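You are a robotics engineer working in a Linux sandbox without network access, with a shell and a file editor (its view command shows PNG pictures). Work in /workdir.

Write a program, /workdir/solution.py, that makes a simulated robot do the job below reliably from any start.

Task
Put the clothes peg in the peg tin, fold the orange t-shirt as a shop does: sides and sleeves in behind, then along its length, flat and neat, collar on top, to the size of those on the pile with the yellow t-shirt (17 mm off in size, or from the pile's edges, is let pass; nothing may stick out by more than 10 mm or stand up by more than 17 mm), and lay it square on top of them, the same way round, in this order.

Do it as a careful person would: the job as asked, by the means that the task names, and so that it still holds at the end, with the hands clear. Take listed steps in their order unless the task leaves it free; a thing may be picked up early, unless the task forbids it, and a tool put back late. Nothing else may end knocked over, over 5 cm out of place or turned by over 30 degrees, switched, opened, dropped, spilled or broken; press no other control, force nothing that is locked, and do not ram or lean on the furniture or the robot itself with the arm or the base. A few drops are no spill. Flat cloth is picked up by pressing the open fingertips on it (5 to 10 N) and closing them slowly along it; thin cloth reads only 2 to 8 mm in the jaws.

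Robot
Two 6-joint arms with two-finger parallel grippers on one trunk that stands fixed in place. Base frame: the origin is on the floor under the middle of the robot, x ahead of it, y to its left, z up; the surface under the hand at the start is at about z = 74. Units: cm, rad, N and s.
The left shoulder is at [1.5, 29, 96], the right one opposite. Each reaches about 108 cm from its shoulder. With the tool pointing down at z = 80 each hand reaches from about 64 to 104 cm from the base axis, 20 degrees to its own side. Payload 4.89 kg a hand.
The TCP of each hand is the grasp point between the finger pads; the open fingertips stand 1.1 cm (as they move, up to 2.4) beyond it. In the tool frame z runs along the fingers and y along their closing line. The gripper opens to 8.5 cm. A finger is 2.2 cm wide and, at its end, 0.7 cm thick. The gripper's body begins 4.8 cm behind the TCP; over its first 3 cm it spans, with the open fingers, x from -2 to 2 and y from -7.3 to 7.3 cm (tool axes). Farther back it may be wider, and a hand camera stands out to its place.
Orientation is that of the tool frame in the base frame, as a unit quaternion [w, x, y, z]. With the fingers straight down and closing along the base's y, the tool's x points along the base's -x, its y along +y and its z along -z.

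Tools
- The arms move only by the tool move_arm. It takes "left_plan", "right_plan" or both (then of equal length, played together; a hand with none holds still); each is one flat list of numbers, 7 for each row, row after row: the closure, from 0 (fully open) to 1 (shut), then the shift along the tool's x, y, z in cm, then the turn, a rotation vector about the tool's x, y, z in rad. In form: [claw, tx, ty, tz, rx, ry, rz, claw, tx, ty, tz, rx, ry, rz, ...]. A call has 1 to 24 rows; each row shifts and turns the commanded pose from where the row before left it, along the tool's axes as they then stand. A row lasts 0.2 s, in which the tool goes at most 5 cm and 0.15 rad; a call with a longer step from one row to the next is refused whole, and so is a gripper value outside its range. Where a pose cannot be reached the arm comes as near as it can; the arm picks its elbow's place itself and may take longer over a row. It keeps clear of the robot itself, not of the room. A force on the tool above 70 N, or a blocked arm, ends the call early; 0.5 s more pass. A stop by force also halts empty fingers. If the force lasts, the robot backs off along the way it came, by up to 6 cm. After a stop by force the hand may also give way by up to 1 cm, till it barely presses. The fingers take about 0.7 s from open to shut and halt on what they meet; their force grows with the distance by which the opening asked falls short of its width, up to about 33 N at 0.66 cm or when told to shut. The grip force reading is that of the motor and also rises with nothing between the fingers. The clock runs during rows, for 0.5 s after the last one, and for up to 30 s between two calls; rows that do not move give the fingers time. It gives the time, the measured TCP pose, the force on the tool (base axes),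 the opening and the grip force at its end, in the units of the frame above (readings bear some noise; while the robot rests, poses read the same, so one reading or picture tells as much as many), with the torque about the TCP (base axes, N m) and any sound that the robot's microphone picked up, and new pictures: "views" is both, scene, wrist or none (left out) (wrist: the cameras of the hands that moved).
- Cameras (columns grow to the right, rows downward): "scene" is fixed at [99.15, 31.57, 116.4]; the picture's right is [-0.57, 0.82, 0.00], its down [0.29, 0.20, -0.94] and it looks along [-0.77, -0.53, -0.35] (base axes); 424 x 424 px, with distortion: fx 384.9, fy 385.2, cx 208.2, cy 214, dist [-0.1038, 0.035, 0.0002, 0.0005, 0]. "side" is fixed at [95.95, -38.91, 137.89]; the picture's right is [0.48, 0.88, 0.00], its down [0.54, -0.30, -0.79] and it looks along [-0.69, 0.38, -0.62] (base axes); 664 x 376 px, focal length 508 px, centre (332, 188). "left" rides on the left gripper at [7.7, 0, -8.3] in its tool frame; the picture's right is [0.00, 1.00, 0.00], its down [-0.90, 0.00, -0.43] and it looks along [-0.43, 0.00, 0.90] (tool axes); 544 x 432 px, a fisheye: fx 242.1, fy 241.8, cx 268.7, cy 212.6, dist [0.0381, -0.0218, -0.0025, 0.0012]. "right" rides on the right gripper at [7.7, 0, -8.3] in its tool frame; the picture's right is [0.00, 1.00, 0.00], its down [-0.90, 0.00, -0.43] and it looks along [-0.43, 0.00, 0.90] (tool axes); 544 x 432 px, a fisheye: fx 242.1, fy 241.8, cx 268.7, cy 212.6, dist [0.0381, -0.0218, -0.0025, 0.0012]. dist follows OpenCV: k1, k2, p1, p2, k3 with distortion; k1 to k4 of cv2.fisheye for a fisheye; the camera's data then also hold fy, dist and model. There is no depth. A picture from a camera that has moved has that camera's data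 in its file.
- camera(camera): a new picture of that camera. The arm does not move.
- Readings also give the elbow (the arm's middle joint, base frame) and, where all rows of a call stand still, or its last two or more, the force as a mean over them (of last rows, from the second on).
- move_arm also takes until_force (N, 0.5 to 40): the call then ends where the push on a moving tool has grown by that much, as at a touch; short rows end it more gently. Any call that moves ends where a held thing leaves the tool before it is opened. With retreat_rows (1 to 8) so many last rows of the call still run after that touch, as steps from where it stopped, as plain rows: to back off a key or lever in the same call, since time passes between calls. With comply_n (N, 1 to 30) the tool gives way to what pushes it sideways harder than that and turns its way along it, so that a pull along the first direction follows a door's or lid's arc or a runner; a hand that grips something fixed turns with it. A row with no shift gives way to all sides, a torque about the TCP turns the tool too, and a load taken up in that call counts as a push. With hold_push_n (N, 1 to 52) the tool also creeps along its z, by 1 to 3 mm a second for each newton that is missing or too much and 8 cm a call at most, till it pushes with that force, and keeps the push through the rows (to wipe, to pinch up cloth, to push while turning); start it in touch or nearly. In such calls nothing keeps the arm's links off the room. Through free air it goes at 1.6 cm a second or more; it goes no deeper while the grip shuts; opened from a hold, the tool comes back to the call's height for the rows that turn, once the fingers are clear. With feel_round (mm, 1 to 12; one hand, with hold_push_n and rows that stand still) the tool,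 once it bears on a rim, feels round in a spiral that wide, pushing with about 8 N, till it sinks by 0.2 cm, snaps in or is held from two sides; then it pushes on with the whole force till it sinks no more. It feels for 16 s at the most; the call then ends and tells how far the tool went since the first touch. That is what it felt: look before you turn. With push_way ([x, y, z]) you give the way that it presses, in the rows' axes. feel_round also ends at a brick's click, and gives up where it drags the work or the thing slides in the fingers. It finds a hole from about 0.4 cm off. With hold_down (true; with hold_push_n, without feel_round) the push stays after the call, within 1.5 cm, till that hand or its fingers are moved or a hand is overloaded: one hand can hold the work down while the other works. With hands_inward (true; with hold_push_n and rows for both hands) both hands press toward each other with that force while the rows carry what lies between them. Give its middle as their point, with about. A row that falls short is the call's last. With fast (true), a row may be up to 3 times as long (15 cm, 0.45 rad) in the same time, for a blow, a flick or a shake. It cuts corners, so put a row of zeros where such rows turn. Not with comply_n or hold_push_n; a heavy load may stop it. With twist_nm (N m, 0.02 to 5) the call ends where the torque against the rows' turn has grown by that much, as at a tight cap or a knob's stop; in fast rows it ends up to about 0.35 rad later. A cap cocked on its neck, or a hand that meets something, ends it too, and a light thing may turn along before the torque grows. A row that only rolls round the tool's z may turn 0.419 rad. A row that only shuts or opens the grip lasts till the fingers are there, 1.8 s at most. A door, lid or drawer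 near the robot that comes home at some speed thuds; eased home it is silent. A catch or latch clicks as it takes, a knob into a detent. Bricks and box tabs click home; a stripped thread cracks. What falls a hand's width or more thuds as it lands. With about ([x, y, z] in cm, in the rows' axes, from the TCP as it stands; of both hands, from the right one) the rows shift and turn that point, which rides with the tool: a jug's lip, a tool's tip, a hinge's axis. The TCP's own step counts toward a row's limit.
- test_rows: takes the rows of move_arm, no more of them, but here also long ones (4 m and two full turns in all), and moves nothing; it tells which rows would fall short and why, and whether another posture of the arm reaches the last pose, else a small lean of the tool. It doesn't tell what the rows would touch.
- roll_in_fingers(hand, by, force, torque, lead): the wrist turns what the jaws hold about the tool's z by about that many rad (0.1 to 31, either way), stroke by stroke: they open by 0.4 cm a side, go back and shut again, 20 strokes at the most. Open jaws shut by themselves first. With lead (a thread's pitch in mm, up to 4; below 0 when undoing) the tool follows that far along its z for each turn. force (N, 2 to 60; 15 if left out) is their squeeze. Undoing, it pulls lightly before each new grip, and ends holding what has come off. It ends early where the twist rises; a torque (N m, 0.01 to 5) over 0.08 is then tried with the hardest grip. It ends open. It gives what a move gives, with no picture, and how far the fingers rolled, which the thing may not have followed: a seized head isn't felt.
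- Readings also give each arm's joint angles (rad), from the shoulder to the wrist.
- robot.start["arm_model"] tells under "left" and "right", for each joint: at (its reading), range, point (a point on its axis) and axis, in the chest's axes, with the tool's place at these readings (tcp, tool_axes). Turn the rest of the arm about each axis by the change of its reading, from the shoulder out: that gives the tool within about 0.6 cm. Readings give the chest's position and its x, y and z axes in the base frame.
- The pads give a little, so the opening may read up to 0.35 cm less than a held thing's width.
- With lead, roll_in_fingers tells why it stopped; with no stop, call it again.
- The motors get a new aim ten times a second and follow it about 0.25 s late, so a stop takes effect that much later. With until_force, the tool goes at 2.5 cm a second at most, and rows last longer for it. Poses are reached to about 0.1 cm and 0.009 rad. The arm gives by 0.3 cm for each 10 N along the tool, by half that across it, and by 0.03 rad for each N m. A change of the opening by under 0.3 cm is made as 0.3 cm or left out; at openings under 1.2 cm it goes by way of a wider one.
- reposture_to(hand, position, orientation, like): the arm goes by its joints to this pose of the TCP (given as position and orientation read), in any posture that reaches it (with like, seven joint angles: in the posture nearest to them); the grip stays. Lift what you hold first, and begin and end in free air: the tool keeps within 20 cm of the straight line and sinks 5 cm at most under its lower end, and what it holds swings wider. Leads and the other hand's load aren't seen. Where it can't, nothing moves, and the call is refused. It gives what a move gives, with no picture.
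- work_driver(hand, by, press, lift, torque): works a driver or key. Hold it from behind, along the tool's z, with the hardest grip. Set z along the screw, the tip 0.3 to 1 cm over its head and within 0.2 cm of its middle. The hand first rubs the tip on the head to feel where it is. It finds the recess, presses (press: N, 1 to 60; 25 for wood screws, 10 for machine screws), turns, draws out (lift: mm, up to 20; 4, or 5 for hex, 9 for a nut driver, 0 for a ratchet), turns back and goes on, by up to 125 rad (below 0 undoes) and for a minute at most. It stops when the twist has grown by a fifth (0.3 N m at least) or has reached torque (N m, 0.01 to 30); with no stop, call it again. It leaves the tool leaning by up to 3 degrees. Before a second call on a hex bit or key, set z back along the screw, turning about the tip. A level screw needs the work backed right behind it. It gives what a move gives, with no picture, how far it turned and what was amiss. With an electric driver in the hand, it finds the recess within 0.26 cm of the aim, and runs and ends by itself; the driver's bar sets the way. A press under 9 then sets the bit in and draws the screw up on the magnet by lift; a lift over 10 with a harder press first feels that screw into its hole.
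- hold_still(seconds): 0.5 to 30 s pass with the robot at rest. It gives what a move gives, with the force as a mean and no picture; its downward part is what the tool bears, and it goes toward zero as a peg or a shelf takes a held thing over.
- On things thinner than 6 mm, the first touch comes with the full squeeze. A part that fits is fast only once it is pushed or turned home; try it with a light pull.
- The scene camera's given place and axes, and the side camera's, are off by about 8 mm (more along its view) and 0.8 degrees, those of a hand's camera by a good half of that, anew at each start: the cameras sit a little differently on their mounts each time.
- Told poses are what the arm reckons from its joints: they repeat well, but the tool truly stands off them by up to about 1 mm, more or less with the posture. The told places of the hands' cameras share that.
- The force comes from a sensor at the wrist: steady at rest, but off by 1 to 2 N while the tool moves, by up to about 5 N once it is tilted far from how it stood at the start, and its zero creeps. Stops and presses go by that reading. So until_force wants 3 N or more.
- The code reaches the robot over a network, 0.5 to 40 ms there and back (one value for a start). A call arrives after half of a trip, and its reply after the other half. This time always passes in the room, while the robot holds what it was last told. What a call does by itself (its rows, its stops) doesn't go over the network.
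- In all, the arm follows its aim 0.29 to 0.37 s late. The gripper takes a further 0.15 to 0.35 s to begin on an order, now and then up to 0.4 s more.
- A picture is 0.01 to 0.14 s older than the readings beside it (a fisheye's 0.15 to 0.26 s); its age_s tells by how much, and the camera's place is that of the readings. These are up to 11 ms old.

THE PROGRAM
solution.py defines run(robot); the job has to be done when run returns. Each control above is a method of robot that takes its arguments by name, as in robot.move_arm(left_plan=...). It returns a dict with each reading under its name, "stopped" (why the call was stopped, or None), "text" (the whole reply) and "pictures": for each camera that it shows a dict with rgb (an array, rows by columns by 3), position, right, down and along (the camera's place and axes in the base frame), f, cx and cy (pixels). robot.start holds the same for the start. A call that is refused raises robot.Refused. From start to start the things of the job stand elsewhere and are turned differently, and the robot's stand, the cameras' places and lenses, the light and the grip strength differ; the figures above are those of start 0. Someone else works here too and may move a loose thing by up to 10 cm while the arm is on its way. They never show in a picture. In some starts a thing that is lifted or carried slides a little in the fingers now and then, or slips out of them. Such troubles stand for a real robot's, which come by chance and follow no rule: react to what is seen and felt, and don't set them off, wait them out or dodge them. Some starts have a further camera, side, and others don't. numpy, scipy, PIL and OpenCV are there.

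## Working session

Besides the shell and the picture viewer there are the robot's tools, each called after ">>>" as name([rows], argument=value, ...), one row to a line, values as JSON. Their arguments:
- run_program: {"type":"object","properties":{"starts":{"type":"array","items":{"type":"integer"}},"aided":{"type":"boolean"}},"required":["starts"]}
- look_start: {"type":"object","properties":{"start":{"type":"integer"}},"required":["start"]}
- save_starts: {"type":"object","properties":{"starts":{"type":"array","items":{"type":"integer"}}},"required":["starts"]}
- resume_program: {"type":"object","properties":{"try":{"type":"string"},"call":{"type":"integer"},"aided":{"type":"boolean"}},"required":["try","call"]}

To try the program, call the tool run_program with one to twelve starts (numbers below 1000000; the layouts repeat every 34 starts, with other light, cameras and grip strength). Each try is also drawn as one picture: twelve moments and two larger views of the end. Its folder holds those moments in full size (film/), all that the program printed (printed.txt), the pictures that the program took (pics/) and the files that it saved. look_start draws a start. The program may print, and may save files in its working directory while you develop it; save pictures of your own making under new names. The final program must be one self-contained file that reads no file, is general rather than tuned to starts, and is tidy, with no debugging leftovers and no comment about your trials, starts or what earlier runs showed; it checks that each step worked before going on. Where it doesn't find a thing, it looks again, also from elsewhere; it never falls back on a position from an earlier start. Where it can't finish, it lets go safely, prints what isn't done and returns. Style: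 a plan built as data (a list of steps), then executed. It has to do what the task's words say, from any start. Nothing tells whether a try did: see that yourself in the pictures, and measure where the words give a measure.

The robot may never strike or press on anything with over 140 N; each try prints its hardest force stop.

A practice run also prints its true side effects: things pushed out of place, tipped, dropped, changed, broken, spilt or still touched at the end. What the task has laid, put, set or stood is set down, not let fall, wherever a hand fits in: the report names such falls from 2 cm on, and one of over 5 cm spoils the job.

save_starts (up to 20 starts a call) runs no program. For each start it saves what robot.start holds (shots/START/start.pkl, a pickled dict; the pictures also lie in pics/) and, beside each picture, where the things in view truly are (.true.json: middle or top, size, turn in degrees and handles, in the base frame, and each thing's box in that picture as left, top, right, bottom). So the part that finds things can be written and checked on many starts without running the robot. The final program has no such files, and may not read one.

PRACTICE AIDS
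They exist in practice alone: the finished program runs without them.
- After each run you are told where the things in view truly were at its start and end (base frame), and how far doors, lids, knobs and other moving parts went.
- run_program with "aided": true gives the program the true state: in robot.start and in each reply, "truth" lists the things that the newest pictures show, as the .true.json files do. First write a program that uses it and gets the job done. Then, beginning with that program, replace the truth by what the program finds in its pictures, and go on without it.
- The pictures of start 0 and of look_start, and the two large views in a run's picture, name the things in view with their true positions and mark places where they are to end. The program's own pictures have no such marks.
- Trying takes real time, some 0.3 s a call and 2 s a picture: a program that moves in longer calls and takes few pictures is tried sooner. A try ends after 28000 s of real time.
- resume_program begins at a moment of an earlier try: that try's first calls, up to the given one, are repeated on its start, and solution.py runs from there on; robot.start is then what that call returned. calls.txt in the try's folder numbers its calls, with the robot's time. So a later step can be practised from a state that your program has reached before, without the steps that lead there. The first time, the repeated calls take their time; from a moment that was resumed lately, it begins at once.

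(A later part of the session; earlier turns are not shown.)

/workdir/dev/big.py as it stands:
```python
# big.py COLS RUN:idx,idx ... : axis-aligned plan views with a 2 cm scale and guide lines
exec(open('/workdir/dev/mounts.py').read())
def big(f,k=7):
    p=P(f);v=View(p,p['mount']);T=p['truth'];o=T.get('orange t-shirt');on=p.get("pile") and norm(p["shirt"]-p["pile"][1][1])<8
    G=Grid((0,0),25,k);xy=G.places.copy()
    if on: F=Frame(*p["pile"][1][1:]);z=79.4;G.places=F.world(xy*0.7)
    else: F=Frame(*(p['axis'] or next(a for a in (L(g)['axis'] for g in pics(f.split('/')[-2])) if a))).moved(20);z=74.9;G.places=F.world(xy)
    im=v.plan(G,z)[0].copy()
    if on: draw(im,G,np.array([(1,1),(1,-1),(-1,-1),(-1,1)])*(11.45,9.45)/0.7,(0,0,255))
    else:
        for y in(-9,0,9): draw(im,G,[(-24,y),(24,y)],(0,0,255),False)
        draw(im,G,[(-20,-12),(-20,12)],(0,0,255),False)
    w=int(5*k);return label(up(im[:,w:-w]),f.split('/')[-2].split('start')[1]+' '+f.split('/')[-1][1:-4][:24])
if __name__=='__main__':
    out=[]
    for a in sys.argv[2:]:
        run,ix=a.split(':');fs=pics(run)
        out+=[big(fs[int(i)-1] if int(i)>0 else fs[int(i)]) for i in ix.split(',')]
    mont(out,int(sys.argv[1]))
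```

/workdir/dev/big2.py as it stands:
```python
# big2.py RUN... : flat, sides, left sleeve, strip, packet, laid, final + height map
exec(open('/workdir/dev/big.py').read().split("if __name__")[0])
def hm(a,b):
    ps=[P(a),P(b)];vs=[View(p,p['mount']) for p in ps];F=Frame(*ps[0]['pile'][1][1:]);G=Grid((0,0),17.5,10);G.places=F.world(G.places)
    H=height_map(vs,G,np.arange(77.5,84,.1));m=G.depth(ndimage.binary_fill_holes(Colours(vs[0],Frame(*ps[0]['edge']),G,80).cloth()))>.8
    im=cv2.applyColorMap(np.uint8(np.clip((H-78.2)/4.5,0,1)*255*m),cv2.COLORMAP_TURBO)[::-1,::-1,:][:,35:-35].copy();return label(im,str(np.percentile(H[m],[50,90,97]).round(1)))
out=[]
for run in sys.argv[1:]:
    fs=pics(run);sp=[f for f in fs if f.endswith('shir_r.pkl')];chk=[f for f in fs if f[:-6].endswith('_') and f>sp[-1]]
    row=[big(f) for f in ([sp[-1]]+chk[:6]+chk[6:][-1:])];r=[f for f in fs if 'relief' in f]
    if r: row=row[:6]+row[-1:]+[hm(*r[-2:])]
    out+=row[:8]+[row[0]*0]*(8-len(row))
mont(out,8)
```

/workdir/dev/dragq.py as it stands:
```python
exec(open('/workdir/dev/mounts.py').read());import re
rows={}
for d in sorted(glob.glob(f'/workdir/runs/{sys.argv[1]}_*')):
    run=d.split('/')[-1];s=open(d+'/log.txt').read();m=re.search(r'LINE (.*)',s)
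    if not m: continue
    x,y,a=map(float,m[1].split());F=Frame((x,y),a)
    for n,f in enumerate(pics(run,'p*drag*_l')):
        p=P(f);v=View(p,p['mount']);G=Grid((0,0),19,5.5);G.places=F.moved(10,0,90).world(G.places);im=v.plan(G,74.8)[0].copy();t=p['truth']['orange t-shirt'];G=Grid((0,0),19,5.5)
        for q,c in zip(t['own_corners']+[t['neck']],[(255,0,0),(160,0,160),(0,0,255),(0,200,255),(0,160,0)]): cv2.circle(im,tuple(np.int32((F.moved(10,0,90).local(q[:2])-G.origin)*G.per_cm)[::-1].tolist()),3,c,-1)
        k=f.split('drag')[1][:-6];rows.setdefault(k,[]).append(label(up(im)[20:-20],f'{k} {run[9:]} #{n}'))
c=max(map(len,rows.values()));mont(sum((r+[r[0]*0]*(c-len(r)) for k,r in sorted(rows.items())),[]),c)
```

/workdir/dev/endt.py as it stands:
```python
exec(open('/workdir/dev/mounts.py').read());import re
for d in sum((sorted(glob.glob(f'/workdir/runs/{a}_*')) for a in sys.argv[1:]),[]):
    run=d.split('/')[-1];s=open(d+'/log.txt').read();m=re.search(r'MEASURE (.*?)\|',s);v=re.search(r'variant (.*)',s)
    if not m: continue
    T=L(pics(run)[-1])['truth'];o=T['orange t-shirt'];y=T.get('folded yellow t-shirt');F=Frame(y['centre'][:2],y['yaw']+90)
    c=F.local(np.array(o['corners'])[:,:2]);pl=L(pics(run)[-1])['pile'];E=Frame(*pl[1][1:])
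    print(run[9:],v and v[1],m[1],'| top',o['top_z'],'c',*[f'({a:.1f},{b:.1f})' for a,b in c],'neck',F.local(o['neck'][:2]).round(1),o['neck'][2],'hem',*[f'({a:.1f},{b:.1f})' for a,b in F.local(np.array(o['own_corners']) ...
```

>>> run_program(starts=[280,332,304,457,467,462,340,455,459,464,315,322], aided=true)

```text
start 280: the program ran to its end; ended at 328 s after 164 calls; force stops 0; side effects: none; picture: runs/051_start280/film.png
truly, at the start (base frame, cm): clothes peg middle [60.2, 3.3, 74.8], turned -14.0 degrees; peg tin top [61.7, 29.8, 74.4], turned -83.0 degrees; orange t-shirt middle [80.0, -10.3, 77.2], its own corners (two of the hem, then the upper outer ends) [[72.0, -10.1, 74.1], [79.3, -9.9, 74.1], [84.1, -20.5, 74.1], [75.1, -2.2, 74.1]], the middle of its top edge [88.2, -13.2, 74.5], 21% lying open; peg tin middle [61.7, 29.8, 76.0], turned -83.0 degrees; mug middle [85.0, 53.0, 80.7], turned -70.0 degrees; folded yellow t-shirt middle [85.2, 18.2, 77.1], turned -82.0 degrees; folded blue t-shirt middle [86.3, 19.2, 75.0], turned -85.0 degrees; miniature television middle [88.5, -46.0, 76.7], turned -86.0 degrees; miniature window shade middle [96.3, -44.0, 75.4], turned -88.0 degrees; kettle switch middle [99.3, 52.3, 79.8], turned to 0.0 degrees (shut 0.0, open 14.0)
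truly, at the end (base frame, cm): clothes peg middle [61.4, 29.8, 75.2], turned -38.0 degrees; peg tin top [61.7, 29.8, 74.4], turned -83.0 degrees; orange t-shirt middle [71.2, -24.9, 75.5], its own corners (two of the hem, then the upper outer ends) [[65.0, -27.1, 75.3], [63.5, -32.2, 74.4], [68.7, -22.4, 75.1], [77.3, -29.4, 75.4]], the middle of its top edge [61.9, -32.1, 74.2], 27% lying open; peg tin middle [61.7, 29.8, 76.0], turned -83.0 degrees; folded yellow t-shirt middle [85.2, 18.2, 77.1], turned -82.0 degrees; folded blue t-shirt middle [86.3, 19.2, 75.0], turned -85.0 degrees; miniature canvas middle [88.5, -55.5, 75.3], turned -90.0 degrees; miniature television middle [88.5, -46.0, 76.7], turned -86.0 degrees
truly, parts that move: kettle switch turns from 0 (shut) to 14 (open) degrees: 0 at the start, 0 to 0 on the way, 0 at the end
variant 1
Could not fold the shirt along its length: the result is not as it should be.
Not done: fold the shirt along its length; bring the pile within reach; lay the shirt on the pile; have the shirt lie flat and square.

start 332: the program ran to its end; ended at 396 s after 207 calls; force stops 0; side effects: none; picture: runs/051_start332/film.png
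truly, at the start (base frame, cm): clothes peg middle [69.4, 25.1, 74.8], turned -34.0 degrees; peg tin top [56.5, 33.7, 74.4], turned -88.0 degrees; orange t-shirt middle [69.5, 0.5, 77.2], its own corners (two of the hem, then the upper outer ends) [[61.5, 0.7, 74.1], [68.8, 1.0, 74.1], [73.6, -9.7, 74.1], [64.6, 8.6, 74.1]], the middle of its top edge [77.6, -2.4, 74.5], 21% lying open; peg tin middle [56.5, 33.7, 76.0], turned -88.0 degrees; mug middle [80.0, 58.0, 80.7], turned -70.0 degrees; miniature television middle [83.5, -41.0, 76.7], turned -86.0 degrees; miniature window shade middle [91.3, -39.0, 75.4], turned -88.0 degrees
truly, at the end (base frame, cm): clothes peg middle [56.6, 33.5, 75.2], turned -44.0 degrees; peg tin top [56.5, 33.7, 74.4], turned -88.0 degrees; orange t-shirt middle [86.6, 15.9, 79.5], its own corners (two of the hem, then the upper outer ends) [[95.0, 18.7, 78.8], [94.2, 13.4, 78.6], [89.4, 19.7, 79.2], [90.8, 10.7, 80.3]], the middle of its top edge [98.9, 14.9, 78.3], 26% lying open; folded yellow t-shirt middle [87.5, 16.1, 77.1], turned -92.0 degrees; folded blue t-shirt middle [88.1, 15.3, 75.0], turned -96.0 degrees; kettle switch middle [94.3, 57.3, 79.8], turned to 0.0 degrees (shut 0.0, open 14.0); peg tin middle [56.5, 33.7, 76.0], turned -88.0 degrees; mug middle [80.0, 58.0, 80.7], turned -70.0 degrees; miniature television middle [83.5, -41.0, 76.7], turned -86.0 degrees; kettle middle [104.0, 59.7, 87.4], turned -90.0 degrees; kettle lid middle [104.0, 62.5, 97.5], turned to -0.0 degrees (shut 0.0, open 82.0)
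truly, parts that move: kettle switch turns from 0 (shut) to 14 (open) degrees: 0 at the start, 0 to 0 on the way, 0 at the end; kettle lid turns from 0 (shut) to 82 (open) degrees: -0 at the start, -0 to -0 on the way, -0 at the end
variant 1
Done.
x -11.5..11.9 y -9.7..9.1 size 23.5x18.8
relief [80.9, 81.4, 81.5]

start 304: the program ran to its end; ended at 423 s after 217 calls; force stops 0; side effects: none; picture: runs/051_start304/film.png
truly, at the start (base frame, cm): clothes peg middle [67.9, 12.8, 74.8], turned -9.0 degrees; peg tin top [65.1, 25.2, 74.4], turned -87.0 degrees; orange t-shirt middle [82.3, -13.0, 77.2], its own corners (two of the hem, then the upper outer ends) [[74.5, -11.7, 74.1], [81.7, -12.5, 74.1], [84.9, -23.8, 74.1], [78.7, -4.3, 74.1]], the middle of its top edge [90.0, -17.1, 74.5], 21% lying open; peg tin middle [65.1, 25.2, 76.0], turned -87.0 degrees; miniature television middle [93.5, -51.0, 76.7], turned -86.0 degrees
truly, at the end (base frame, cm): clothes peg middle [65.1, 25.2, 75.2], turned -43.0 degrees; peg tin top [65.1, 25.2, 74.4], turned -87.0 degrees; orange t-shirt middle [87.2, 18.6, 79.5], its own corners (two of the hem, then the upper outer ends) [[95.8, 20.5, 78.3], [92.4, 14.1, 78.4], [88.6, 23.4, 79.3], [89.0, 12.1, 79.8]], the middle of its top edge [99.8, 15.8, 78.3], 27% lying open; folded yellow t-shirt middle [88.2, 18.2, 77.1], turned -98.0 degrees; folded blue t-shirt middle [89.2, 17.8, 75.0], turned -100.0 degrees; mug middle [90.0, 48.0, 80.7], turned -70.0 degrees; kettle switch middle [104.3, 47.3, 79.8], turned to 0.0 degrees (shut 0.0, open 14.0); peg tin middle [65.1, 25.2, 76.0], turned -87.0 degrees; kettle lid middle [114.0, 52.5, 97.5], turned to -0.0 degrees (shut 0.0, open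 82.0); kettle middle [114.0, 49.7, 87.4], turned -90.0 degrees; kettle base middle [114.0, 52.8, 77.1], turned -90.0 degrees; mug middle [90.0, 64.0, 80.7], turned -120.0 degrees
truly, parts that move: kettle switch turns from 0 (shut) to 14 (open) degrees: 0 at the start, 0 to 0 on the way, 0 at the end; kettle lid turns from 0 (shut) to 82 (open) degrees: -0 at the start, -0 to -0 on the way, -0 at the end
variant 0
Done.
x -11.3..12.4 y -8.8..9.6 size 23.7x18.4
relief [80.8, 81.5, 81.6]

start 457: the program ran to its end; ended at 494 s after 258 calls; force stops 0; side effects: none; picture: runs/051_start457/film.png
truly, at the start (base frame, cm): clothes peg middle [73.4, 30.8, 74.8], turned -98.0 degrees; peg tin top [60.6, 38.6, 74.4], turned -80.0 degrees; orange t-shirt middle [73.3, 5.9, 77.2], its own corners (two of the hem, then the upper outer ends) [[65.3, 6.1, 74.1], [72.6, 6.3, 74.1], [77.4, -4.3, 74.1], [68.4, 14.0, 74.1]], the middle of its top edge [81.4, 3.0, 74.5], 21% lying open; peg tin middle [60.6, 38.6, 76.0], turned -80.0 degrees
truly, at the end (base frame, cm): clothes peg middle [60.9, 38.4, 75.2], turned -35.0 degrees; peg tin top [60.6, 38.6, 74.4], turned -80.0 degrees; orange t-shirt middle [90.5, 26.4, 79.5], its own corners (two of the hem, then the upper outer ends) [[97.1, 30.2, 78.3], [98.4, 24.6, 78.3], [89.5, 35.1, 77.0], [96.7, 24.3, 79.5]], the middle of its top edge [103.3, 27.9, 76.9], 24% lying open; folded yellow t-shirt middle [90.0, 25.3, 77.1], turned -77.0 degrees; folded blue t-shirt middle [89.9, 26.1, 75.0], turned -79.0 degrees; kettle switch middle [99.3, 62.3, 79.8], turned to 0.0 degrees (shut 0.0, open 14.0); mug middle [85.0, 63.0, 80.7], turned -70.0 degrees; kettle lid middle [109.1, 67.5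, 97.5], turned to -0.0 degrees (shut 0.0, open 82.0); kettle middle [109.0, 64.7, 87.4], turned -90.0 degrees; peg tin middle [60.6, 38.6, 76.0], turned -80.0 degrees; kettle base middle [109.0, 67.8, 77.1], turned -90.0 degrees; miniature television middle [88.5, -36.0, 76.7], turned -86.0 degrees
truly, parts that move: kettle switch turns from 0 (shut) to 14 (open) degrees: 0 at the start, 0 to 0 on the way, 0 at the end; kettle lid turns from 0 (shut) to 82 (open) degrees: -0 at the start, -0 to -0 on the way, -0 at the end
variant 0
Could not bring the pile within reach: the result is not as it should be.
Done.
x -10.8..11.9 y -9.2..8.8 size 22.7x18.0
relief [80.9, 81.3, 81.4]

start 467: the program ran to its end; ended at 448 s after 226 calls; force stops 0; side effects: none; picture: runs/051_start467/film.png
truly, at the start (base frame, cm): clothes peg middle [67.9, 29.9, 74.8], turned -46.0 degrees; peg tin top [63.8, 49.3, 74.4], turned -92.0 degrees; orange t-shirt middle [70.2, 14.8, 77.2], its own corners (two of the hem, then the upper outer ends) [[62.6, 12.4, 74.1], [69.4, 15.0, 74.1], [77.4, 6.4, 74.1], [62.9, 20.9, 74.1]], the middle of its top edge [78.8, 14.7, 74.5], 20% lying open; peg tin middle [63.8, 49.3, 76.0], turned -92.0 degrees; mug middle [85.0, 73.0, 80.7], turned -70.0 degrees
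truly, at the end (base frame, cm): clothes peg middle [64.2, 48.8, 75.2], turned -48.0 degrees; peg tin top [63.8, 49.3, 74.4], turned -92.0 degrees; orange t-shirt middle [89.8, 36.4, 79.6], its own corners (two of the hem, then the upper outer ends) [[99.3, 33.5, 78.9], [98.0, 31.5, 79.1], [91.5, 39.6, 79.1], [90.8, 32.8, 79.9]], the middle of its top edge [101.3, 33.0, 78.3], 25% lying open; folded yellow t-shirt middle [91.4, 34.7, 77.1], turned -108.0 degrees; folded blue t-shirt middle [91.3, 34.5, 75.0], turned -110.0 degrees; kettle switch middle [99.3, 72.3, 79.8], turned to 0.0 degrees (shut 0.0, open 14.0); peg tin middle [63.8, 49.3, 76.0], turned -92.0 degrees; mug middle [85.0, 73.0, 80.7], turned -70.0 degrees; kettle lid middle [109.1, 77.5, 97.5], turned to -0.0 degrees (shut 0.0, open 82.0); kettle middle [109.0, 74.7, 87.4], turned -90.0 degrees; miniature television middle [88.5, -26.0, 76.7], turned -86.0 degrees; kettle base middle [109.0, 77.8, 77.1], turned -90.0 degrees
truly, parts that move: kettle switch turns from 0 (shut) to 14 (open) degrees: 0 at the start, 0 to 0 on the way, 0 at the end; kettle lid turns from 0 (shut) to 82 (open) degrees: -0 at the start, -0 to -0 on the way, -0 at the end
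variant 1
Could not leave the pile where it stood: the result is not as it should be.
Done.
x -11.0..11.6 y -8.6..9.3 size 22.6x17.9
relief [80.8, 81.1, 81.2]

start 462: the program ran to its end; ended at 350 s after 183 calls; force stops 0; side effects: none; picture: runs/051_start462/film.png
truly, at the start (base frame, cm): clothes peg middle [70.5, -10.3, 74.8], turned -18.0 degrees; peg tin top [73.5, 8.3, 74.4], turned -76.0 degrees; orange t-shirt middle [85.7, -29.7, 77.2], its own corners (two of the hem, then the upper outer ends) [[78.0, -31.6, 74.1], [85.0, -29.5, 74.1], [92.4, -38.5, 74.1], [78.9, -23.2, 74.1]], the middle of its top edge [94.4, -30.4, 74.5], 20% lying open; peg tin middle [73.5, 8.3, 76.0], turned -76.0 degrees
truly, at the end (base frame, cm): clothes peg middle [73.6, 8.2, 75.2], turned -31.0 degrees; peg tin top [73.5, 8.3, 74.4], turned -76.0 degrees; orange t-shirt middle [83.6, -36.5, 75.1], its own corners (two of the hem, then the upper outer ends) [[96.3, -19.3, 75.5], [98.0, -23.5, 75.6], [75.0, -39.4, 75.9], [84.3, -44.6, 75.7]], the middle of its top edge [70.6, -51.7, 74.2], 44% lying open; peg tin middle [73.5, 8.3, 76.0], turned -76.0 degrees
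truly, parts that move: kettle switch turns from 0 (shut) to 14 (open) degrees: 0 at the start, 0 to 0 on the way, 0 at the end
variant 1
Could not fold the shirt along its length: the fingers did not get the cloth.
Could not fold the shirt along its length: the left hand cannot pinch at [ 93. -18.].
Not done: fold the shirt along its length; bring the pile within reach; lay the shirt on the pile; have the shirt lie flat and square.

start 340: the program ran to its end; ended at 397 s after 201 calls; force stops 0; side effects: none; picture: runs/051_start340/film.png
truly, at the start (base frame, cm): clothes peg middle [47.6, -8.5, 74.8], turned 168.0 degrees; peg tin top [45.9, 9.2, 74.4], turned -91.0 degrees; orange t-shirt middle [53.7, -20.2, 77.2], its own corners (two of the hem, then the upper outer ends) [[46.0, -22.1, 74.1], [53.0, -20.0, 74.1], [60.3, -29.0, 74.1], [47.0, -13.6, 74.1]], the middle of its top edge [62.4, -21.0, 74.5], 20% lying open; folded yellow t-shirt middle [76.4, 3.6, 77.1], turned -66.0 degrees; folded blue t-shirt middle [77.2, 4.3, 75.0], turned -69.0 degrees; peg tin middle [45.9, 9.2, 76.0], turned -91.0 degrees; mug middle [70.0, 38.0, 80.7], turned -70.0 degrees; miniature television middle [73.5, -61.0, 76.7], turned -86.0 degrees; kettle switch middle [84.3, 37.3, 79.8], turned to 0.0 degrees (shut 0.0, open 14.0)
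truly, at the end (base frame, cm): clothes peg middle [46.0, 9.3, 75.2], turned 134.0 degrees; peg tin top [45.9, 9.2, 74.4], turned -91.0 degrees; orange t-shirt middle [73.9, 3.6, 79.6], its own corners (two of the hem, then the upper outer ends) [[80.0, 9.7, 78.7], [82.9, 4.3, 79.1], [73.1, 8.9, 79.6], [79.5, 1.4, 81.1]], the middle of its top edge [85.0, 8.0, 78.3], 27% lying open; folded yellow t-shirt middle [76.4, 3.6, 77.1], turned -66.0 degrees; folded blue t-shirt middle [77.2, 4.3, 75.0], turned -69.0 degrees; kettle switch middle [84.3, 37.3, 79.8], turned to 0.0 degrees (shut 0.0, open 14.0); mug middle [70.0, 38.0, 80.7], turned -70.0 degrees; kettle lid middle [94.0, 42.5, 97.5], turned to -0.0 degrees (shut 0.0, open 82.0); kettle middle [94.0, 39.7, 87.4], turned -90.0 degrees; peg tin middle [45.9, 9.2, 76.0], turned -91.0 degrees; kettle base middle [94.0, 42.8, 77.1], turned -90.0 degrees; miniature television middle [73.5, -61.0, 76.7], turned -86.0 degrees
truly, parts that move: kettle switch turns from 0 (shut) to 14 (open) degrees: 0 at the start, 0 to 0 on the way, 0 at the end; kettle lid turns from 0 (shut) to 82 (open) degrees: -0 at the start, -0 to -0 on the way, -0 at the end
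variant 1
Done.
x -12.6..10.2 y -8.3..10.4 size 22.7x18.7
relief [81.0, 81.5, 81.6]

start 455: the program ran to its end; ended at 385 s after 204 calls; force stops 0; side effects: none; picture: runs/051_start455/film.png
truly, at the start (base frame, cm): clothes peg middle [43.3, 3.2, 74.8], turned 161.0 degrees; peg tin top [42.3, 16.1, 74.4], turned -100.0 degrees; orange t-shirt middle [55.1, -11.4, 77.2], its own corners (two of the hem, then the upper outer ends) [[47.2, -11.6, 74.1], [54.5, -11.0, 74.1], [59.8, -21.4, 74.1], [49.9, -3.5, 74.1]], the middle of its top edge [63.4, -13.9, 74.5], 21% lying open; folded yellow t-shirt middle [70.4, 9.4, 77.1], turned -76.0 degrees; peg tin middle [42.3, 16.1, 76.0], turned -100.0 degrees; folded blue t-shirt middle [71.4, 10.6, 75.0], turned -79.0 degrees; mug middle [65.0, 43.0, 80.7], turned -70.0 degrees; kettle switch middle [79.3, 42.3, 79.8], turned to 0.0 degrees (shut 0.0, open 14.0)
truly, at the end (base frame, cm): clothes peg middle [42.2, 16.3, 75.2], turned 126.0 degrees; peg tin top [42.3, 16.1, 74.4], turned -100.0 degrees; orange t-shirt middle [68.7, 8.8, 79.5], its own corners (two of the hem, then the upper outer ends) [[74.4, 15.1, 78.6], [77.4, 8.0, 78.5], [71.0, 14.3, 80.1], [72.2, 6.8, 80.5]], the middle of its top edge [80.3, 12.2, 78.3], 27% lying open; folded yellow t-shirt middle [70.4, 9.4, 77.1], turned -76.0 degrees; folded blue t-shirt middle [71.4, 10.6, 75.0], turned -79.0 degrees; kettle switch middle [79.3, 42.3, 79.8], turned to 0.0 degrees (shut 0.0, open 14.0); mug middle [65.0, 43.0, 80.7], turned -70.0 degrees; kettle lid middle [89.1, 47.5, 97.5], turned to -0.0 degrees (shut 0.0, open 82.0); kettle middle [89.0, 44.7, 87.4], turned -90.0 degrees; peg tin middle [42.3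, 16.1, 76.0], turned -100.0 degrees; kettle base middle [89.0, 47.8, 77.1], turned -90.0 degrees; miniature television middle [68.5, -56.0, 76.7], turned -86.0 degrees; miniature window shade middle [76.3, -54.0, 75.4], turned -88.0 degrees; miniature fireplace middle [84.2, -54.0, 81.5], turned -84.0 degrees
truly, parts that move: kettle switch turns from 0 (shut) to 14 (open) degrees: 0 at the start, 0 to 0 on the way, 0 at the end; kettle lid turns from 0 (shut) to 82 (open) degrees: -0 at the start, -0 to -0 on the way, -0 at the end
variant 0
Done.
x -12.4..10.9 y -9.2..9.7 size 23.3x18.8
relief [80.6, 81.0, 81.2]

start 459: the program ran to its end; ended at 364 s after 188 calls; force stops 0; side effects: none; picture: runs/051_start459/film.png
truly, at the start (base frame, cm): clothes peg middle [47.0, -8.2, 74.8], turned 47.0 degrees; peg tin top [49.4, 13.5, 74.4], turned -88.0 degrees; orange t-shirt middle [51.3, -21.6, 77.2], its own corners (two of the hem, then the upper outer ends) [[43.5, -22.9, 74.1], [50.6, -21.3, 74.1], [57.3, -30.9, 74.1], [45.0, -14.6, 74.1]], the middle of its top edge [59.9, -23.0, 74.5], 20% lying open; peg tin middle [49.4, 13.5, 76.0], turned -88.0 degrees; miniature television middle [73.5, -61.0, 76.7], turned -86.0 degrees; miniature window shade middle [81.3, -59.0, 75.4], turned -88.0 degrees; miniature fireplace middle [89.2, -59.0, 81.5], turned -84.0 degrees; folded yellow t-shirt middle [74.2, 2.0, 77.1], turned -89.0 degrees; mug middle [70.0, 38.0, 80.7], turned -70.0 degrees; folded blue t-shirt middle [75.2, 2.4, 75.0], turned -92.0 degrees
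truly, at the end (base frame, cm): clothes peg middle [49.6, 13.1, 75.2], turned -43.0 degrees; peg tin top [49.4, 13.5, 74.4], turned -88.0 degrees; orange t-shirt middle [73.1, 2.1, 79.7], its own corners (two of the hem, then the upper outer ends) [[80.7, 4.5, 78.5], [78.2, -1.6, 79.1], [74.2, 9.1, 79.8], [77.6, -4.7, 79.7]], the middle of its top edge [86.0, 0.0, 78.2], 26% lying open; folded yellow t-shirt middle [74.2, 2.0, 77.1], turned -89.0 degrees; folded blue t-shirt middle [75.2, 2.4, 75.0], turned -92.0 degrees; kettle switch middle [84.3, 37.3, 79.8], turned to 0.0 degrees (shut 0.0, open 14.0); peg tin middle [49.4, 13.5, 76.0], turned -88.0 degrees; mug middle [70.0, 38.0, 80.7], turned -70.0 degrees; kettle lid middle [94.0, 42.5, 97.5], turned to -0.0 degrees (shut 0.0, open 82.0); kettle middle [94.0, 39.7, 87.4], turned -90.0 degrees; miniature television middle [73.5, -61.0, 76.7], turned -86.0 degrees; kettle base middle [94.0, 42.8, 77.1], turned -90.0 degrees; miniature window shade middle [81.3, -59.0, 75.4], turned -88.0 degrees; miniature fireplace middle [89.2, -59.0, 81.5], turned -84.0 degrees
truly, parts that move: kettle switch turns from 0 (shut) to 14 (open) degrees: 0 at the start, 0 to 0 on the way, 0 at the end; kettle lid turns from 0 (shut) to 82 (open) degrees: -0 at the start, -0 to -0 on the way, -0 at the end
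variant 1
Done.
x -11.5..12.2 y -8.7..8.6 size 23.7x17.3
relief [81.1, 81.4, 81.5]

start 464: the program ran to its end; ended at 386 s after 204 calls; force stops 0; side effects: none; picture: runs/051_start464/film.png
truly, at the start (base frame, cm): clothes peg middle [43.6, -3.8, 74.8], turned -66.0 degrees; peg tin top [39.0, 14.7, 74.4], turned -92.0 degrees; orange t-shirt middle [52.3, -23.2, 77.2], its own corners (two of the hem, then the upper outer ends) [[45.2, -26.6, 74.1], [51.6, -23.1, 74.1], [60.7, -30.4, 74.1], [44.3, -18.2, 74.1]], the middle of its top edge [60.9, -22.1, 74.5], 21% lying open; miniature television middle [63.5, -61.0, 76.7], turned -86.0 degrees; folded yellow t-shirt middle [65.2, 1.9, 77.1], turned -67.0 degrees; folded blue t-shirt middle [66.0, 2.7, 75.0], turned -70.0 degrees; miniature window shade middle [71.3, -59.0, 75.4], turned -88.0 degrees; peg tin middle [39.0, 14.7, 76.0], turned -92.0 degrees; miniature fireplace middle [79.2, -59.0, 81.5], turned -84.0 degrees; miniature canvas middle [63.5, -70.5, 75.3], turned -90.0 degrees; mug middle [60.0, 38.0, 80.7], turned -70.0 degrees
truly, at the end (base frame, cm): clothes peg middle [39.4, 14.5, 75.2], turned -46.0 degrees; peg tin top [39.0, 14.7, 74.4], turned -92.0 degrees; orange t-shirt middle [64.8, 1.1, 79.6], its own corners (two of the hem, then the upper outer ends) [[72.0, 5.6, 78.6], [73.5, 2.5, 79.0], [65.1, 6.1, 80.0], [69.4, -3.0, 80.8]], the middle of its top edge [75.4, 5.8, 78.3], 25% lying open; folded yellow t-shirt middle [65.2, 1.9, 77.1], turned -67.0 degrees; folded blue t-shirt middle [66.0, 2.7, 75.0], turned -70.0 degrees; kettle switch middle [74.3, 37.3, 79.8], turned to 0.0 degrees (shut 0.0, open 14.0); mug middle [60.0, 38.0,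 80.7], turned -70.0 degrees; peg tin middle [39.0, 14.7, 76.0], turned -92.0 degrees; kettle lid middle [84.0, 42.5, 97.5], turned to -0.0 degrees (shut 0.0, open 82.0); kettle middle [84.0, 39.7, 87.4], turned -90.0 degrees; miniature television middle [63.5, -61.0, 76.7], turned -86.0 degrees; miniature window shade middle [71.3, -59.0, 75.4], turned -88.0 degrees; kettle base middle [84.0, 42.8, 77.1], turned -90.0 degrees
truly, parts that move: kettle switch turns from 0 (shut) to 14 (open) degrees: 0 at the start, 0 to 0 on the way, 0 at the end; kettle lid turns from 0 (shut) to 82 (open) degrees: -0 at the start, -0 to -0 on the way, -0 at the end
variant 1
Done.
x -10.8..11.8 y -9.6..7.9 size 22.6x17.6
relief [81.2, 81.6, 81.6]

start 315: the program ran to its end; ended at 834 s after 417 calls; force stops 0; side effects: none; picture: runs/051_start315/film.png
truly, at the start (base frame, cm): clothes peg middle [47.4, -5.6, 74.8], turned 46.0 degrees; peg tin top [43.5, 12.9, 74.4], turned -103.0 degrees; orange t-shirt middle [46.5, -23.8, 77.2], its own corners (two of the hem, then the upper outer ends) [[38.9, -26.0, 74.1], [45.8, -23.6, 74.1], [53.5, -32.4, 74.1], [39.5, -17.5, 74.1]], the middle of its top edge [55.2, -24.2, 74.5], 21% lying open; peg tin middle [43.5, 12.9, 76.0], turned -103.0 degrees; folded yellow t-shirt middle [66.8, 0.5, 77.1], turned -105.0 degrees; folded blue t-shirt middle [67.7, 0.5, 75.0], turned -107.0 degrees; mug middle [65.0, 38.0, 80.7], turned -70.0 degrees; miniature television middle [68.5, -61.0, 76.7], turned -86.0 degrees; kettle switch middle [79.3, 37.3, 79.8], turned to 0.0 degrees (shut 0.0, open 14.0)
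truly, at the end (base frame, cm): clothes peg middle [43.6, 13.1, 75.2], turned -58.0 degrees; peg tin top [43.5, 12.9, 74.4], turned -103.0 degrees; orange t-shirt middle [61.3, -31.2, 75.1], its own corners (two of the hem, then the upper outer ends) [[73.7, -47.1, 74.4], [52.9, -45.4, 74.2], [56.1, -12.9, 74.5], [47.2, -36.9, 74.2]], the middle of its top edge [59.7, -14.7, 76.4], 45% lying open; peg tin middle [43.5, 12.9, 76.0], turned -103.0 degrees; miniature canvas middle [68.5, -70.5, 75.3], turned -90.0 degrees; folded yellow t-shirt middle [66.8, 0.5, 77.1], turned -105.0 degrees; mug middle [65.0, 38.0, 80.7], turned -70.0 degrees; miniature television middle [68.5, -61.0, 76.7], turned -86.0 degrees; folded blue t-shirt middle [67.7, 0.5, 75.0], turned -107.0 degrees; miniature cabinet middle [76.5, -73.0, 76.8], turned -86.0 degrees; miniature window shade middle [76.3, -59.0, 75.4], turned -88.0 degrees
truly, parts that move: kettle switch turns from 0 (shut) to 14 (open) degrees: 0 at the start, 0 to 0 on the way, 0 at the end; kettle lid turns from 0 (shut) to 82 (open) degrees: -0 at the start, -0 to -0 on the way, -0 at the end
variant 0
Could not spread the shirt face down: the shirt does not get flat.
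Could not spread the shirt face down: the shirt does not get flat.
Not done: spread the shirt face down; fold the right side in; fold the left side in; fold the left sleeve in; fold the right sleeve in; fold the shirt along its length; bring the pile within reach; lay the shirt on the pile; have the shirt lie flat and square.

start 322: the program ran to its end; ended at 390 s after 202 calls; force stops 0; side effects: none; picture: runs/051_start322/film.png
truly, at the start (base frame, cm): clothes peg middle [61.3, -1.9, 74.8], turned 22.0 degrees; peg tin top [56.3, 14.9, 74.4], turned -102.0 degrees; orange t-shirt middle [70.0, -20.2, 77.2], its own corners (two of the hem, then the upper outer ends) [[62.7, -23.4, 74.1], [69.2, -20.1, 74.1], [78.0, -27.7, 74.1], [62.1, -14.9, 74.1]], the middle of its top edge [78.6, -19.4, 74.5], 20% lying open; peg tin middle [56.3, 14.9, 76.0], turned -102.0 degrees; mug middle [80.0, 38.0, 80.7], turned -70.0 degrees; folded yellow t-shirt middle [87.3, -0.3, 77.1], turned -103.0 degrees; folded blue t-shirt middle [88.3, -0.4, 75.0], turned -106.0 degrees; kettle switch middle [94.3, 37.3, 79.8], turned to 0.0 degrees (shut 0.0, open 14.0)
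truly, at the end (base frame, cm): clothes peg middle [56.5, 14.6, 75.2], turned -57.0 degrees; peg tin top [56.3, 14.9, 74.4], turned -102.0 degrees; orange t-shirt middle [88.6, 1.5, 79.5], its own corners (two of the hem, then the upper outer ends) [[98.0, 4.6, 78.3], [94.2, -3.9, 79.2], [94.3, 4.2, 79.6], [90.9, -2.9, 80.8]], the middle of its top edge [100.0, -0.4, 78.3], 28% lying open; folded yellow t-shirt middle [89.4, 0.9, 77.1], turned -107.0 degrees; folded blue t-shirt middle [89.2, 0.2, 75.0], turned -107.0 degrees; kettle switch middle [94.3, 37.3, 79.8], turned to 0.0 degrees (shut 0.0, open 14.0); mug middle [80.0, 38.0, 80.7], turned -70.0 degrees; kettle lid middle [104.0, 42.5, 97.5], turned to -0.0 degrees (shut 0.0, open 82.0); kettle middle [104.0, 39.7, 87.4], turned -90.0 degrees; peg tin middle [56.3, 14.9, 76.0], turned -102.0 degrees; kettle base middle [104.0, 42.8, 77.1], turned -90.0 degrees; miniature television middle [83.5, -61.0, 76.7], turned -86.0 degrees
truly, parts that move: kettle switch turns from 0 (shut) to 14 (open) degrees: 0 at the start, 0 to 0 on the way, 0 at the end; kettle lid turns from 0 (shut) to 82 (open) degrees: -0 at the start, -0 to -0 on the way, -0 at the end
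variant 1
Done.
x -11.1..11.4 y -9.5..10.0 size 22.5x19.6
relief [80.6, 81.1, 81.3]
```

```bash
cd /workdir && python3 dev/dragq.py 051 && cp dev/m.jpg dev/m1.jpg; python3 dev/wid.py 051; python3 dev/endt.py 051; for r in runs/051_*; do echo $r $(grep -c "stretch_out" $r/log.txt | head -1) $(grep -E "^\s*\[[0-9]+\] .* (stretch_out|lay_by_hem)" $r/log.txt | awk '{print substr($3,1,3)}' | tr '\n' ' '); done
```

```text
304 v 0 sleeves 23.8 22.3 | strip 14.6 15.5 15.7 16.2 16.7 16.9 16.5 15.3 | pile 16.0 18.0 18.1 17.9 17.4 | off -0.1  0.5  0.5 | lean [23. 50.]
322 v 1 sleeves 19.7 24.8 | strip 16.0 17.0 16.6 16.8 17.1 16.6 15.6 15.6 | pile 18.9 18.9 19.5 19.0 18.7 | off  0.5  0.2  0.2 | lean [40. 26.]
332 v 1 sleeves 21.6 23.5 | strip 14.8 15.5 14.5 14.9 15.2 15.2 14.8 14.4 | pile 18.1 18.5 18.5 16.3 15.5 | off -0.3 -0.5 -0.4 | lean [19. 47.]
340 v 1 sleeves 19.3 25.2 | strip 16.4 16.7 17.0 16.6 16.5 16.3 15.9 15.1 | pile 17.7 18.4 17.6 17.3 17.3 | off  1.2  0.9  0.3 | lean [ 0. 20.]
455 v 0 sleeves 19.5 22.0 | strip 15.7 15.3 15.6 15.4 15.3 14.9 15.0 13.8 | pile 17.5 17.9 18.5 17.0 16.7 | off -0.1  0.3 -0.5 | lean [ 1. 13.]
457 v 0 sleeves 25.3 23.3 | strip 13.1 13.9 15.1 17.8 14.2 13.9 13.5 12.1 | pile 13.5 16.4 16.9 15.2 14.4 | off  0.8  1.2  0.1 | lean [ 6. 51.]
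459 v 1 sleeves 24.4 23.8 | strip 13.8 14.9 15.1 16.5 15.8 15.5 15.3 14.9 | pile 15.7 16.7 17.1 16.3 15.9 | off -0.7 -0.0  0.4 | lean [3. 9.]
464 v 1 sleeves 21.5 20.6 | strip 14.6 15.8 15.6 15.4 15.7 15.8 15.6 15.1 | pile 16.8 17.3 16.9 16.4 16.0 | off -1.1 -0.8 -0.9 | lean [4. 0.]
467 v 1 sleeves 21.5 23.3 | strip 15.7 16.1 16.3 15.7 15.3 15.1 15.5 14.7 | pile 15.9 17.7 17.5 16.9 15.7 | off  0.6  0.6  0.2 | lean [14. 48.]
304 0 x -11.3..12.4 y -8.8..9.6 size 23.7x18.4  | top 81.7 c (-10.3,-8.1) (12.5,-5.7) (10.8,7.2) (-10.8,7.8) neck [11.8 -0.8] 78.3 hem (7.2,3.3) (4.7,-3.5) est [-0.1 -0. ] 1
322 1 x -11.1..11.4 y -9.5..10.0 size 22.5x19.6  | top 81.7 c (-10.1,-8.3) (9.6,-7.9) (9.6,9.5) (-10.5,8.7) neck [10.5  1.9] 78.3 hem (7.1,6.1) (6.0,-3.2) est [-0.1  0.1] 0
332 1 x -11.5..11.9 y -9.7..9.1 size 23.5x18.8  | top 81.6 c (-10.4,7.3) (-10.2,-7.3) (9.9,-9.0) (9.0,8.5) neck [11.4 -0.8] 78.3 hem (7.4,2.9) (6.8,-2.5) est [0.  0.1] 1
340 1 x -12.6..10.2 y -8.3..10.4 size 22.7x18.7  | top 81.7 c (-11.6,8.4) (-11.3,-6.8) (9.5,-7.3) (7.8,10.4) neck [9.6 0.5] 78.3 hem (5.8,4.1) (6.2,-2.0) est [0.5 0.1] 0
455 0 x -12.4..10.9 y -9.2..9.7 size 23.3x18.8  | top 81.6 c (-11.7,7.5) (-10.9,-8.7) (9.0,-8.9) (7.8,8.9) neck [10.3  0.3] 78.3 hem (5.3,4.6) (6.5,-3.1) est [-0.1 -0.1] 1
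457 0 x -10.8..11.9 y -9.2..8.8 size 22.7x18.0  | top 81.8 c (-9.3,7.4) (-9.0,-6.5) (13.6,-4.9) (12.4,8.2) neck [13.5 -0.5] 76.9 hem (8.0,3.2) (8.0,-2.6) est [1.5 1.6] 0
459 1 x -11.5..12.2 y -8.7..8.6 size 23.7x17.3  | top 81.9 c (-11.3,-6.9) (11.8,-7.2) (11.0,6.3) (-10.6,7.6) neck [11.8 -2.2] 78.2 hem (6.5,2.4) (3.9,-3.7) est [ 0.1 -0.1] 0
464 1 x -10.8..11.8 y -9.6..7.9 size 22.6x17.6  | top 81.8 c (-10.2,6.7) (-9.9,-8.1) (12.4,-5.5) (10.5,6.7) neck [10.9 -0.4] 78.3 hem (7.7,0.7) (7.9,-2.7) est [0.2 0. ] 1
467 1 x -11.0..11.6 y -8.6..9.3 size 22.6x17.9  | top 81.9 c (-11.5,-6.4) (9.1,-6.2) (8.5,9.5) (-11.1,8.1) neck [9.9 1.4] 78.3 hem (7.9,1.3) (7.3,-1.0) est [-0.8  1.2] -4
runs/051_start280 2 str lay
runs/051_start304 2 str lay
runs/051_start315 20 str str str str str lay lay lay lay str str str str str
runs/051_start322 2 str lay
runs/051_start332 2 str lay
runs/051_start340 2 str lay
runs/051_start455 2 str lay
runs/051_start457 2 str lay
runs/051_start459 2 str lay
runs/051_start462 2 str lay
runs/051_start464 2 str lay
runs/051_start467 2 str lay
```

View /workdir/dev/m1.jpg

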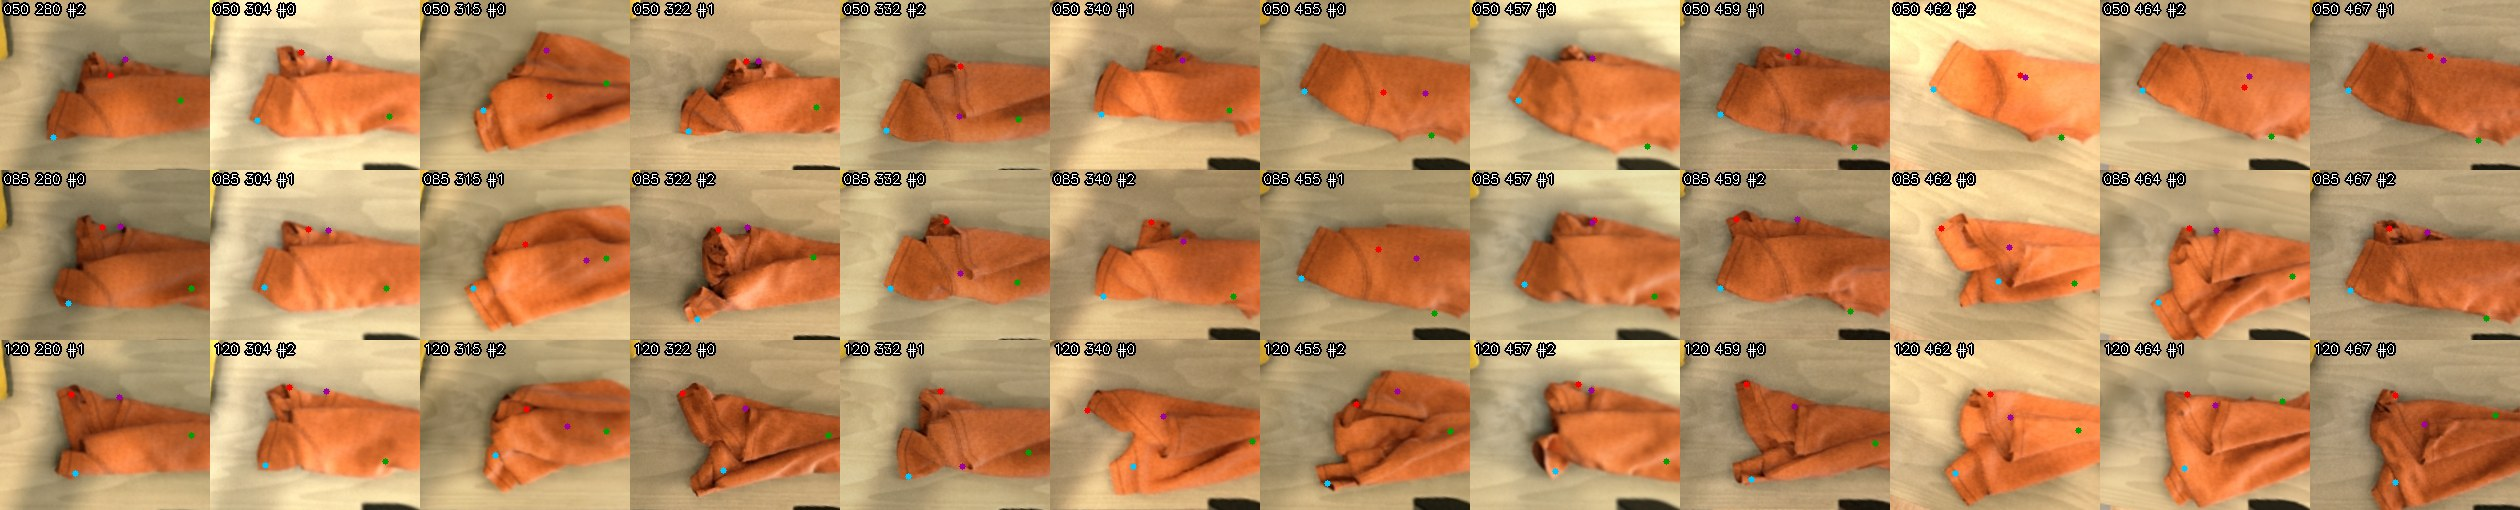

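```bash
cd /workdir && cat dev/spr.py; python3 dev/spr.py 10 051_start315; cp dev/m.jpg dev/m1.jpg; python3 dev/big2.py 051_start280 051_start462 051_start457 051_start340 051_start322; cp dev/m.jpg dev/m2.jpg; grep -A14 "== 7" runs/051_start280/log.txt | cut -c1-260; grep -A24 "== 7" runs/051_start462/log.txt | cut -c1-260
```

```text
# spr.py N RUN... : first N pictures of the spreading, with true corners (hem red, sleeve tips blue, neck green)
exec(open('/workdir/dev/mounts.py').read())
n=int(sys.argv[1]);out=[]
for run in sys.argv[2:]:
    run,_,k=run.partition(':');k=int(k or 0);row=[]
    for f in pics(run,'p*spread*')[k:k+n]:
        p=P(f);v=View(p,p['mount']);t=p['truth'].get('orange t-shirt');G=Grid(t['centre'] if t else p['shirt'],29,4.8)
        im=v.plan(G,74.8)[0].copy()
        if t:
            for q,c in zip(t['own_corners']+[t['neck']],[(255,0,0),(160,0,160),(0,0,255),(0,200,255),(0,160,0)]): cv2.circle(im,tuple(np.int32((np.array(q[:2])-G.origin)*G.per_cm)[::-1].tolist()),4,c,-1)
        row.append(label(up(im),run[9:]+' '+f.split('/')[-1][1:3]+f[-5]))
    out+=row+[row[0]*0]*(n-len(row))
mont(out,min(n,7))
== 7 fold the shirt along its length
[146] 292.0s fold_length
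   see_shirt -> S([78.5, -18.7],680)
   straightened -> F([62.3, -33.6],42.7)
   half_widths -> [[7.8, 7.2]]
  [146] 292.0s pinch {l:B([88.9, -1.9],out43) r:B([95.6, -10.1],out43)} 3.20 0.30
     easiest_axes -> {l:yaw-47,lean24 r:yaw149,lean24}
       l:z74.7 w0.16 r:z74.6 w0.23 T[[92.8,-3.8,75.2],[93.2,-6.0,76.0],[69.0,-22.1,75.3],[77.3,-28.8,75.7]] n[62.0,-32.0,74.2] top78.1 o0.47
  [153] 309.6s let_go {l:[-1.84, -1.69] r:[-1.84, -1.69]}
       l:z82.8 w2.55 r:z83.0 w2.65 T[[65.0,-27.1,75.3],[63.5,-32.2,74.4],[68.7,-22.4,75.1],[77.3,-29.4,75.4]] n[61.9,-32.1,74.2] top78.7 o0.27
 pic p27__r
 see_shirt -> S([70.3, -25.0],383)
 straightened -> F([62.0, -31.2],37.7)
 has_pile_size -> False
[158] 319.2s set_down
== 7 fold the shirt along its length
[141] 288.4s fold_length
   see_shirt -> S([83.5, -36.0],623)
   straightened -> F([69.4, -52.7],49.9)
   half_widths -> [[6.3, 6.6]]
  [141] 288.4s pinch {l:B([92.6, -18.0],out50) r:B([98.9, -24.8],out50)} 3.20 0.30
     easiest_axes -> {l:yaw-40,lean40 r:yaw148,lean16}
TXT 144 stopped in row 4 (left hand): the force on the tool changed [0.2, 0.5, -0.9][-0.4, -0.7, -1.0][93.09, -16.35, 79.46][99.9, -23.48, 79.44]
    [161] 315.1s let_go {l:(0 0)}
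         l:z82.8 w2.6 r:z74.5 w0.33 T[[96.4,-19.5,75.6],[97.9,-24.0,75.9],[75.0,-39.4,75.9],[84.3,-44.6,75.7]] n[70.6,-51.7,74.2] top78.0 o0.44
TXT 166 stopped in row 5 (left hand): the force on the tool changed [0.1, 0.4, -1.3][0.5, -0.2, 1.9][93.08, -16.25, 79.42][99.11, -24.76, 76.97]
    [172] 330.2s let_go {l:[0.97, 1.15] r:[0.97, 1.15]}
         l:z83.5 w2.6 r:z81.5 w2.64 T[[96.3,-19.3,75.5],[98.0,-23.5,75.6],[75.0,-39.4,75.9],[84.3,-44.6,75.7]] n[70.6,-51.7,74.2] top78.0 o0.44
     TROUBLE in pinch the fingers did not get the cloth
   TROUBLE in fold_length the fingers did not get the cloth
== 7 fold the shirt along its length
[174] 333.0s fold_length
   pic p27_fold_length_r
   see_shirt -> S([83.6, -36.0],621)
   straightened -> F([69.4, -52.6],49.5)
   half_widths -> [[6.4, 1.9]]
  [177] 339.4s pinch {l:B([92.9, -18.1],out49) r:B([99.0, -25.1],out49)} 3.20 0.30
     TROUBLE in easiest_axes the left hand cannot pinch at [ 93. -18.]
     TROUBLE in pinch the left hand cannot pinch at [ 93. -18.]
   TROUBLE in fold_length the left hand cannot pinch at [ 93. -18.]
[177] 339.4s set_down
  [177] 339.4s let_go {l:(0 0)} 4.20
       l:z111.0 w4.2 r:z113.9 w8.52 T[[96.3,-19.3,75.5],[98.0,-23.5,75.6],[75.0,-39.4,75.9],[84.3,-44.6,75.7]] n[70.6,-51.7,74.2] top78.0 o0.44
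  [180] 343.4s let_go {r:(0 0)} 4.20
       l:z104.0 w4.2 r:z120.9 w4.16 T[[96.3,-19.3,75.5],[98.0,-23.5,75.6],[75.0,-39.4,75.9],[84.3,-44.6,75.7]] n[70.6,-51.7,74.2] top78.0 o0.44
[183] 350.4s put_pile_back
   pile_is_home -> True
 pile_is_home -> True
1798451575.8245091
```

View /workdir/dev/m1.jpg

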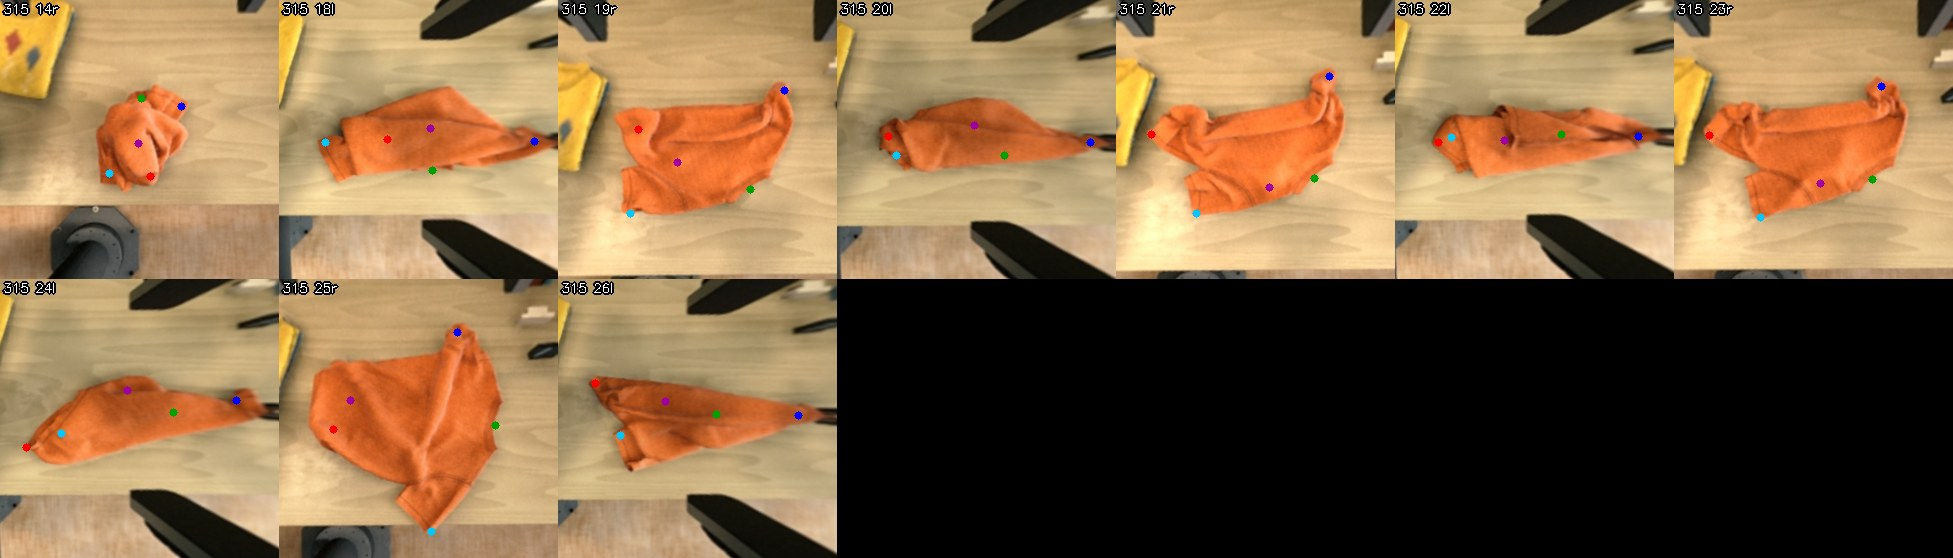

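View /workdir/dev/m2.jpg

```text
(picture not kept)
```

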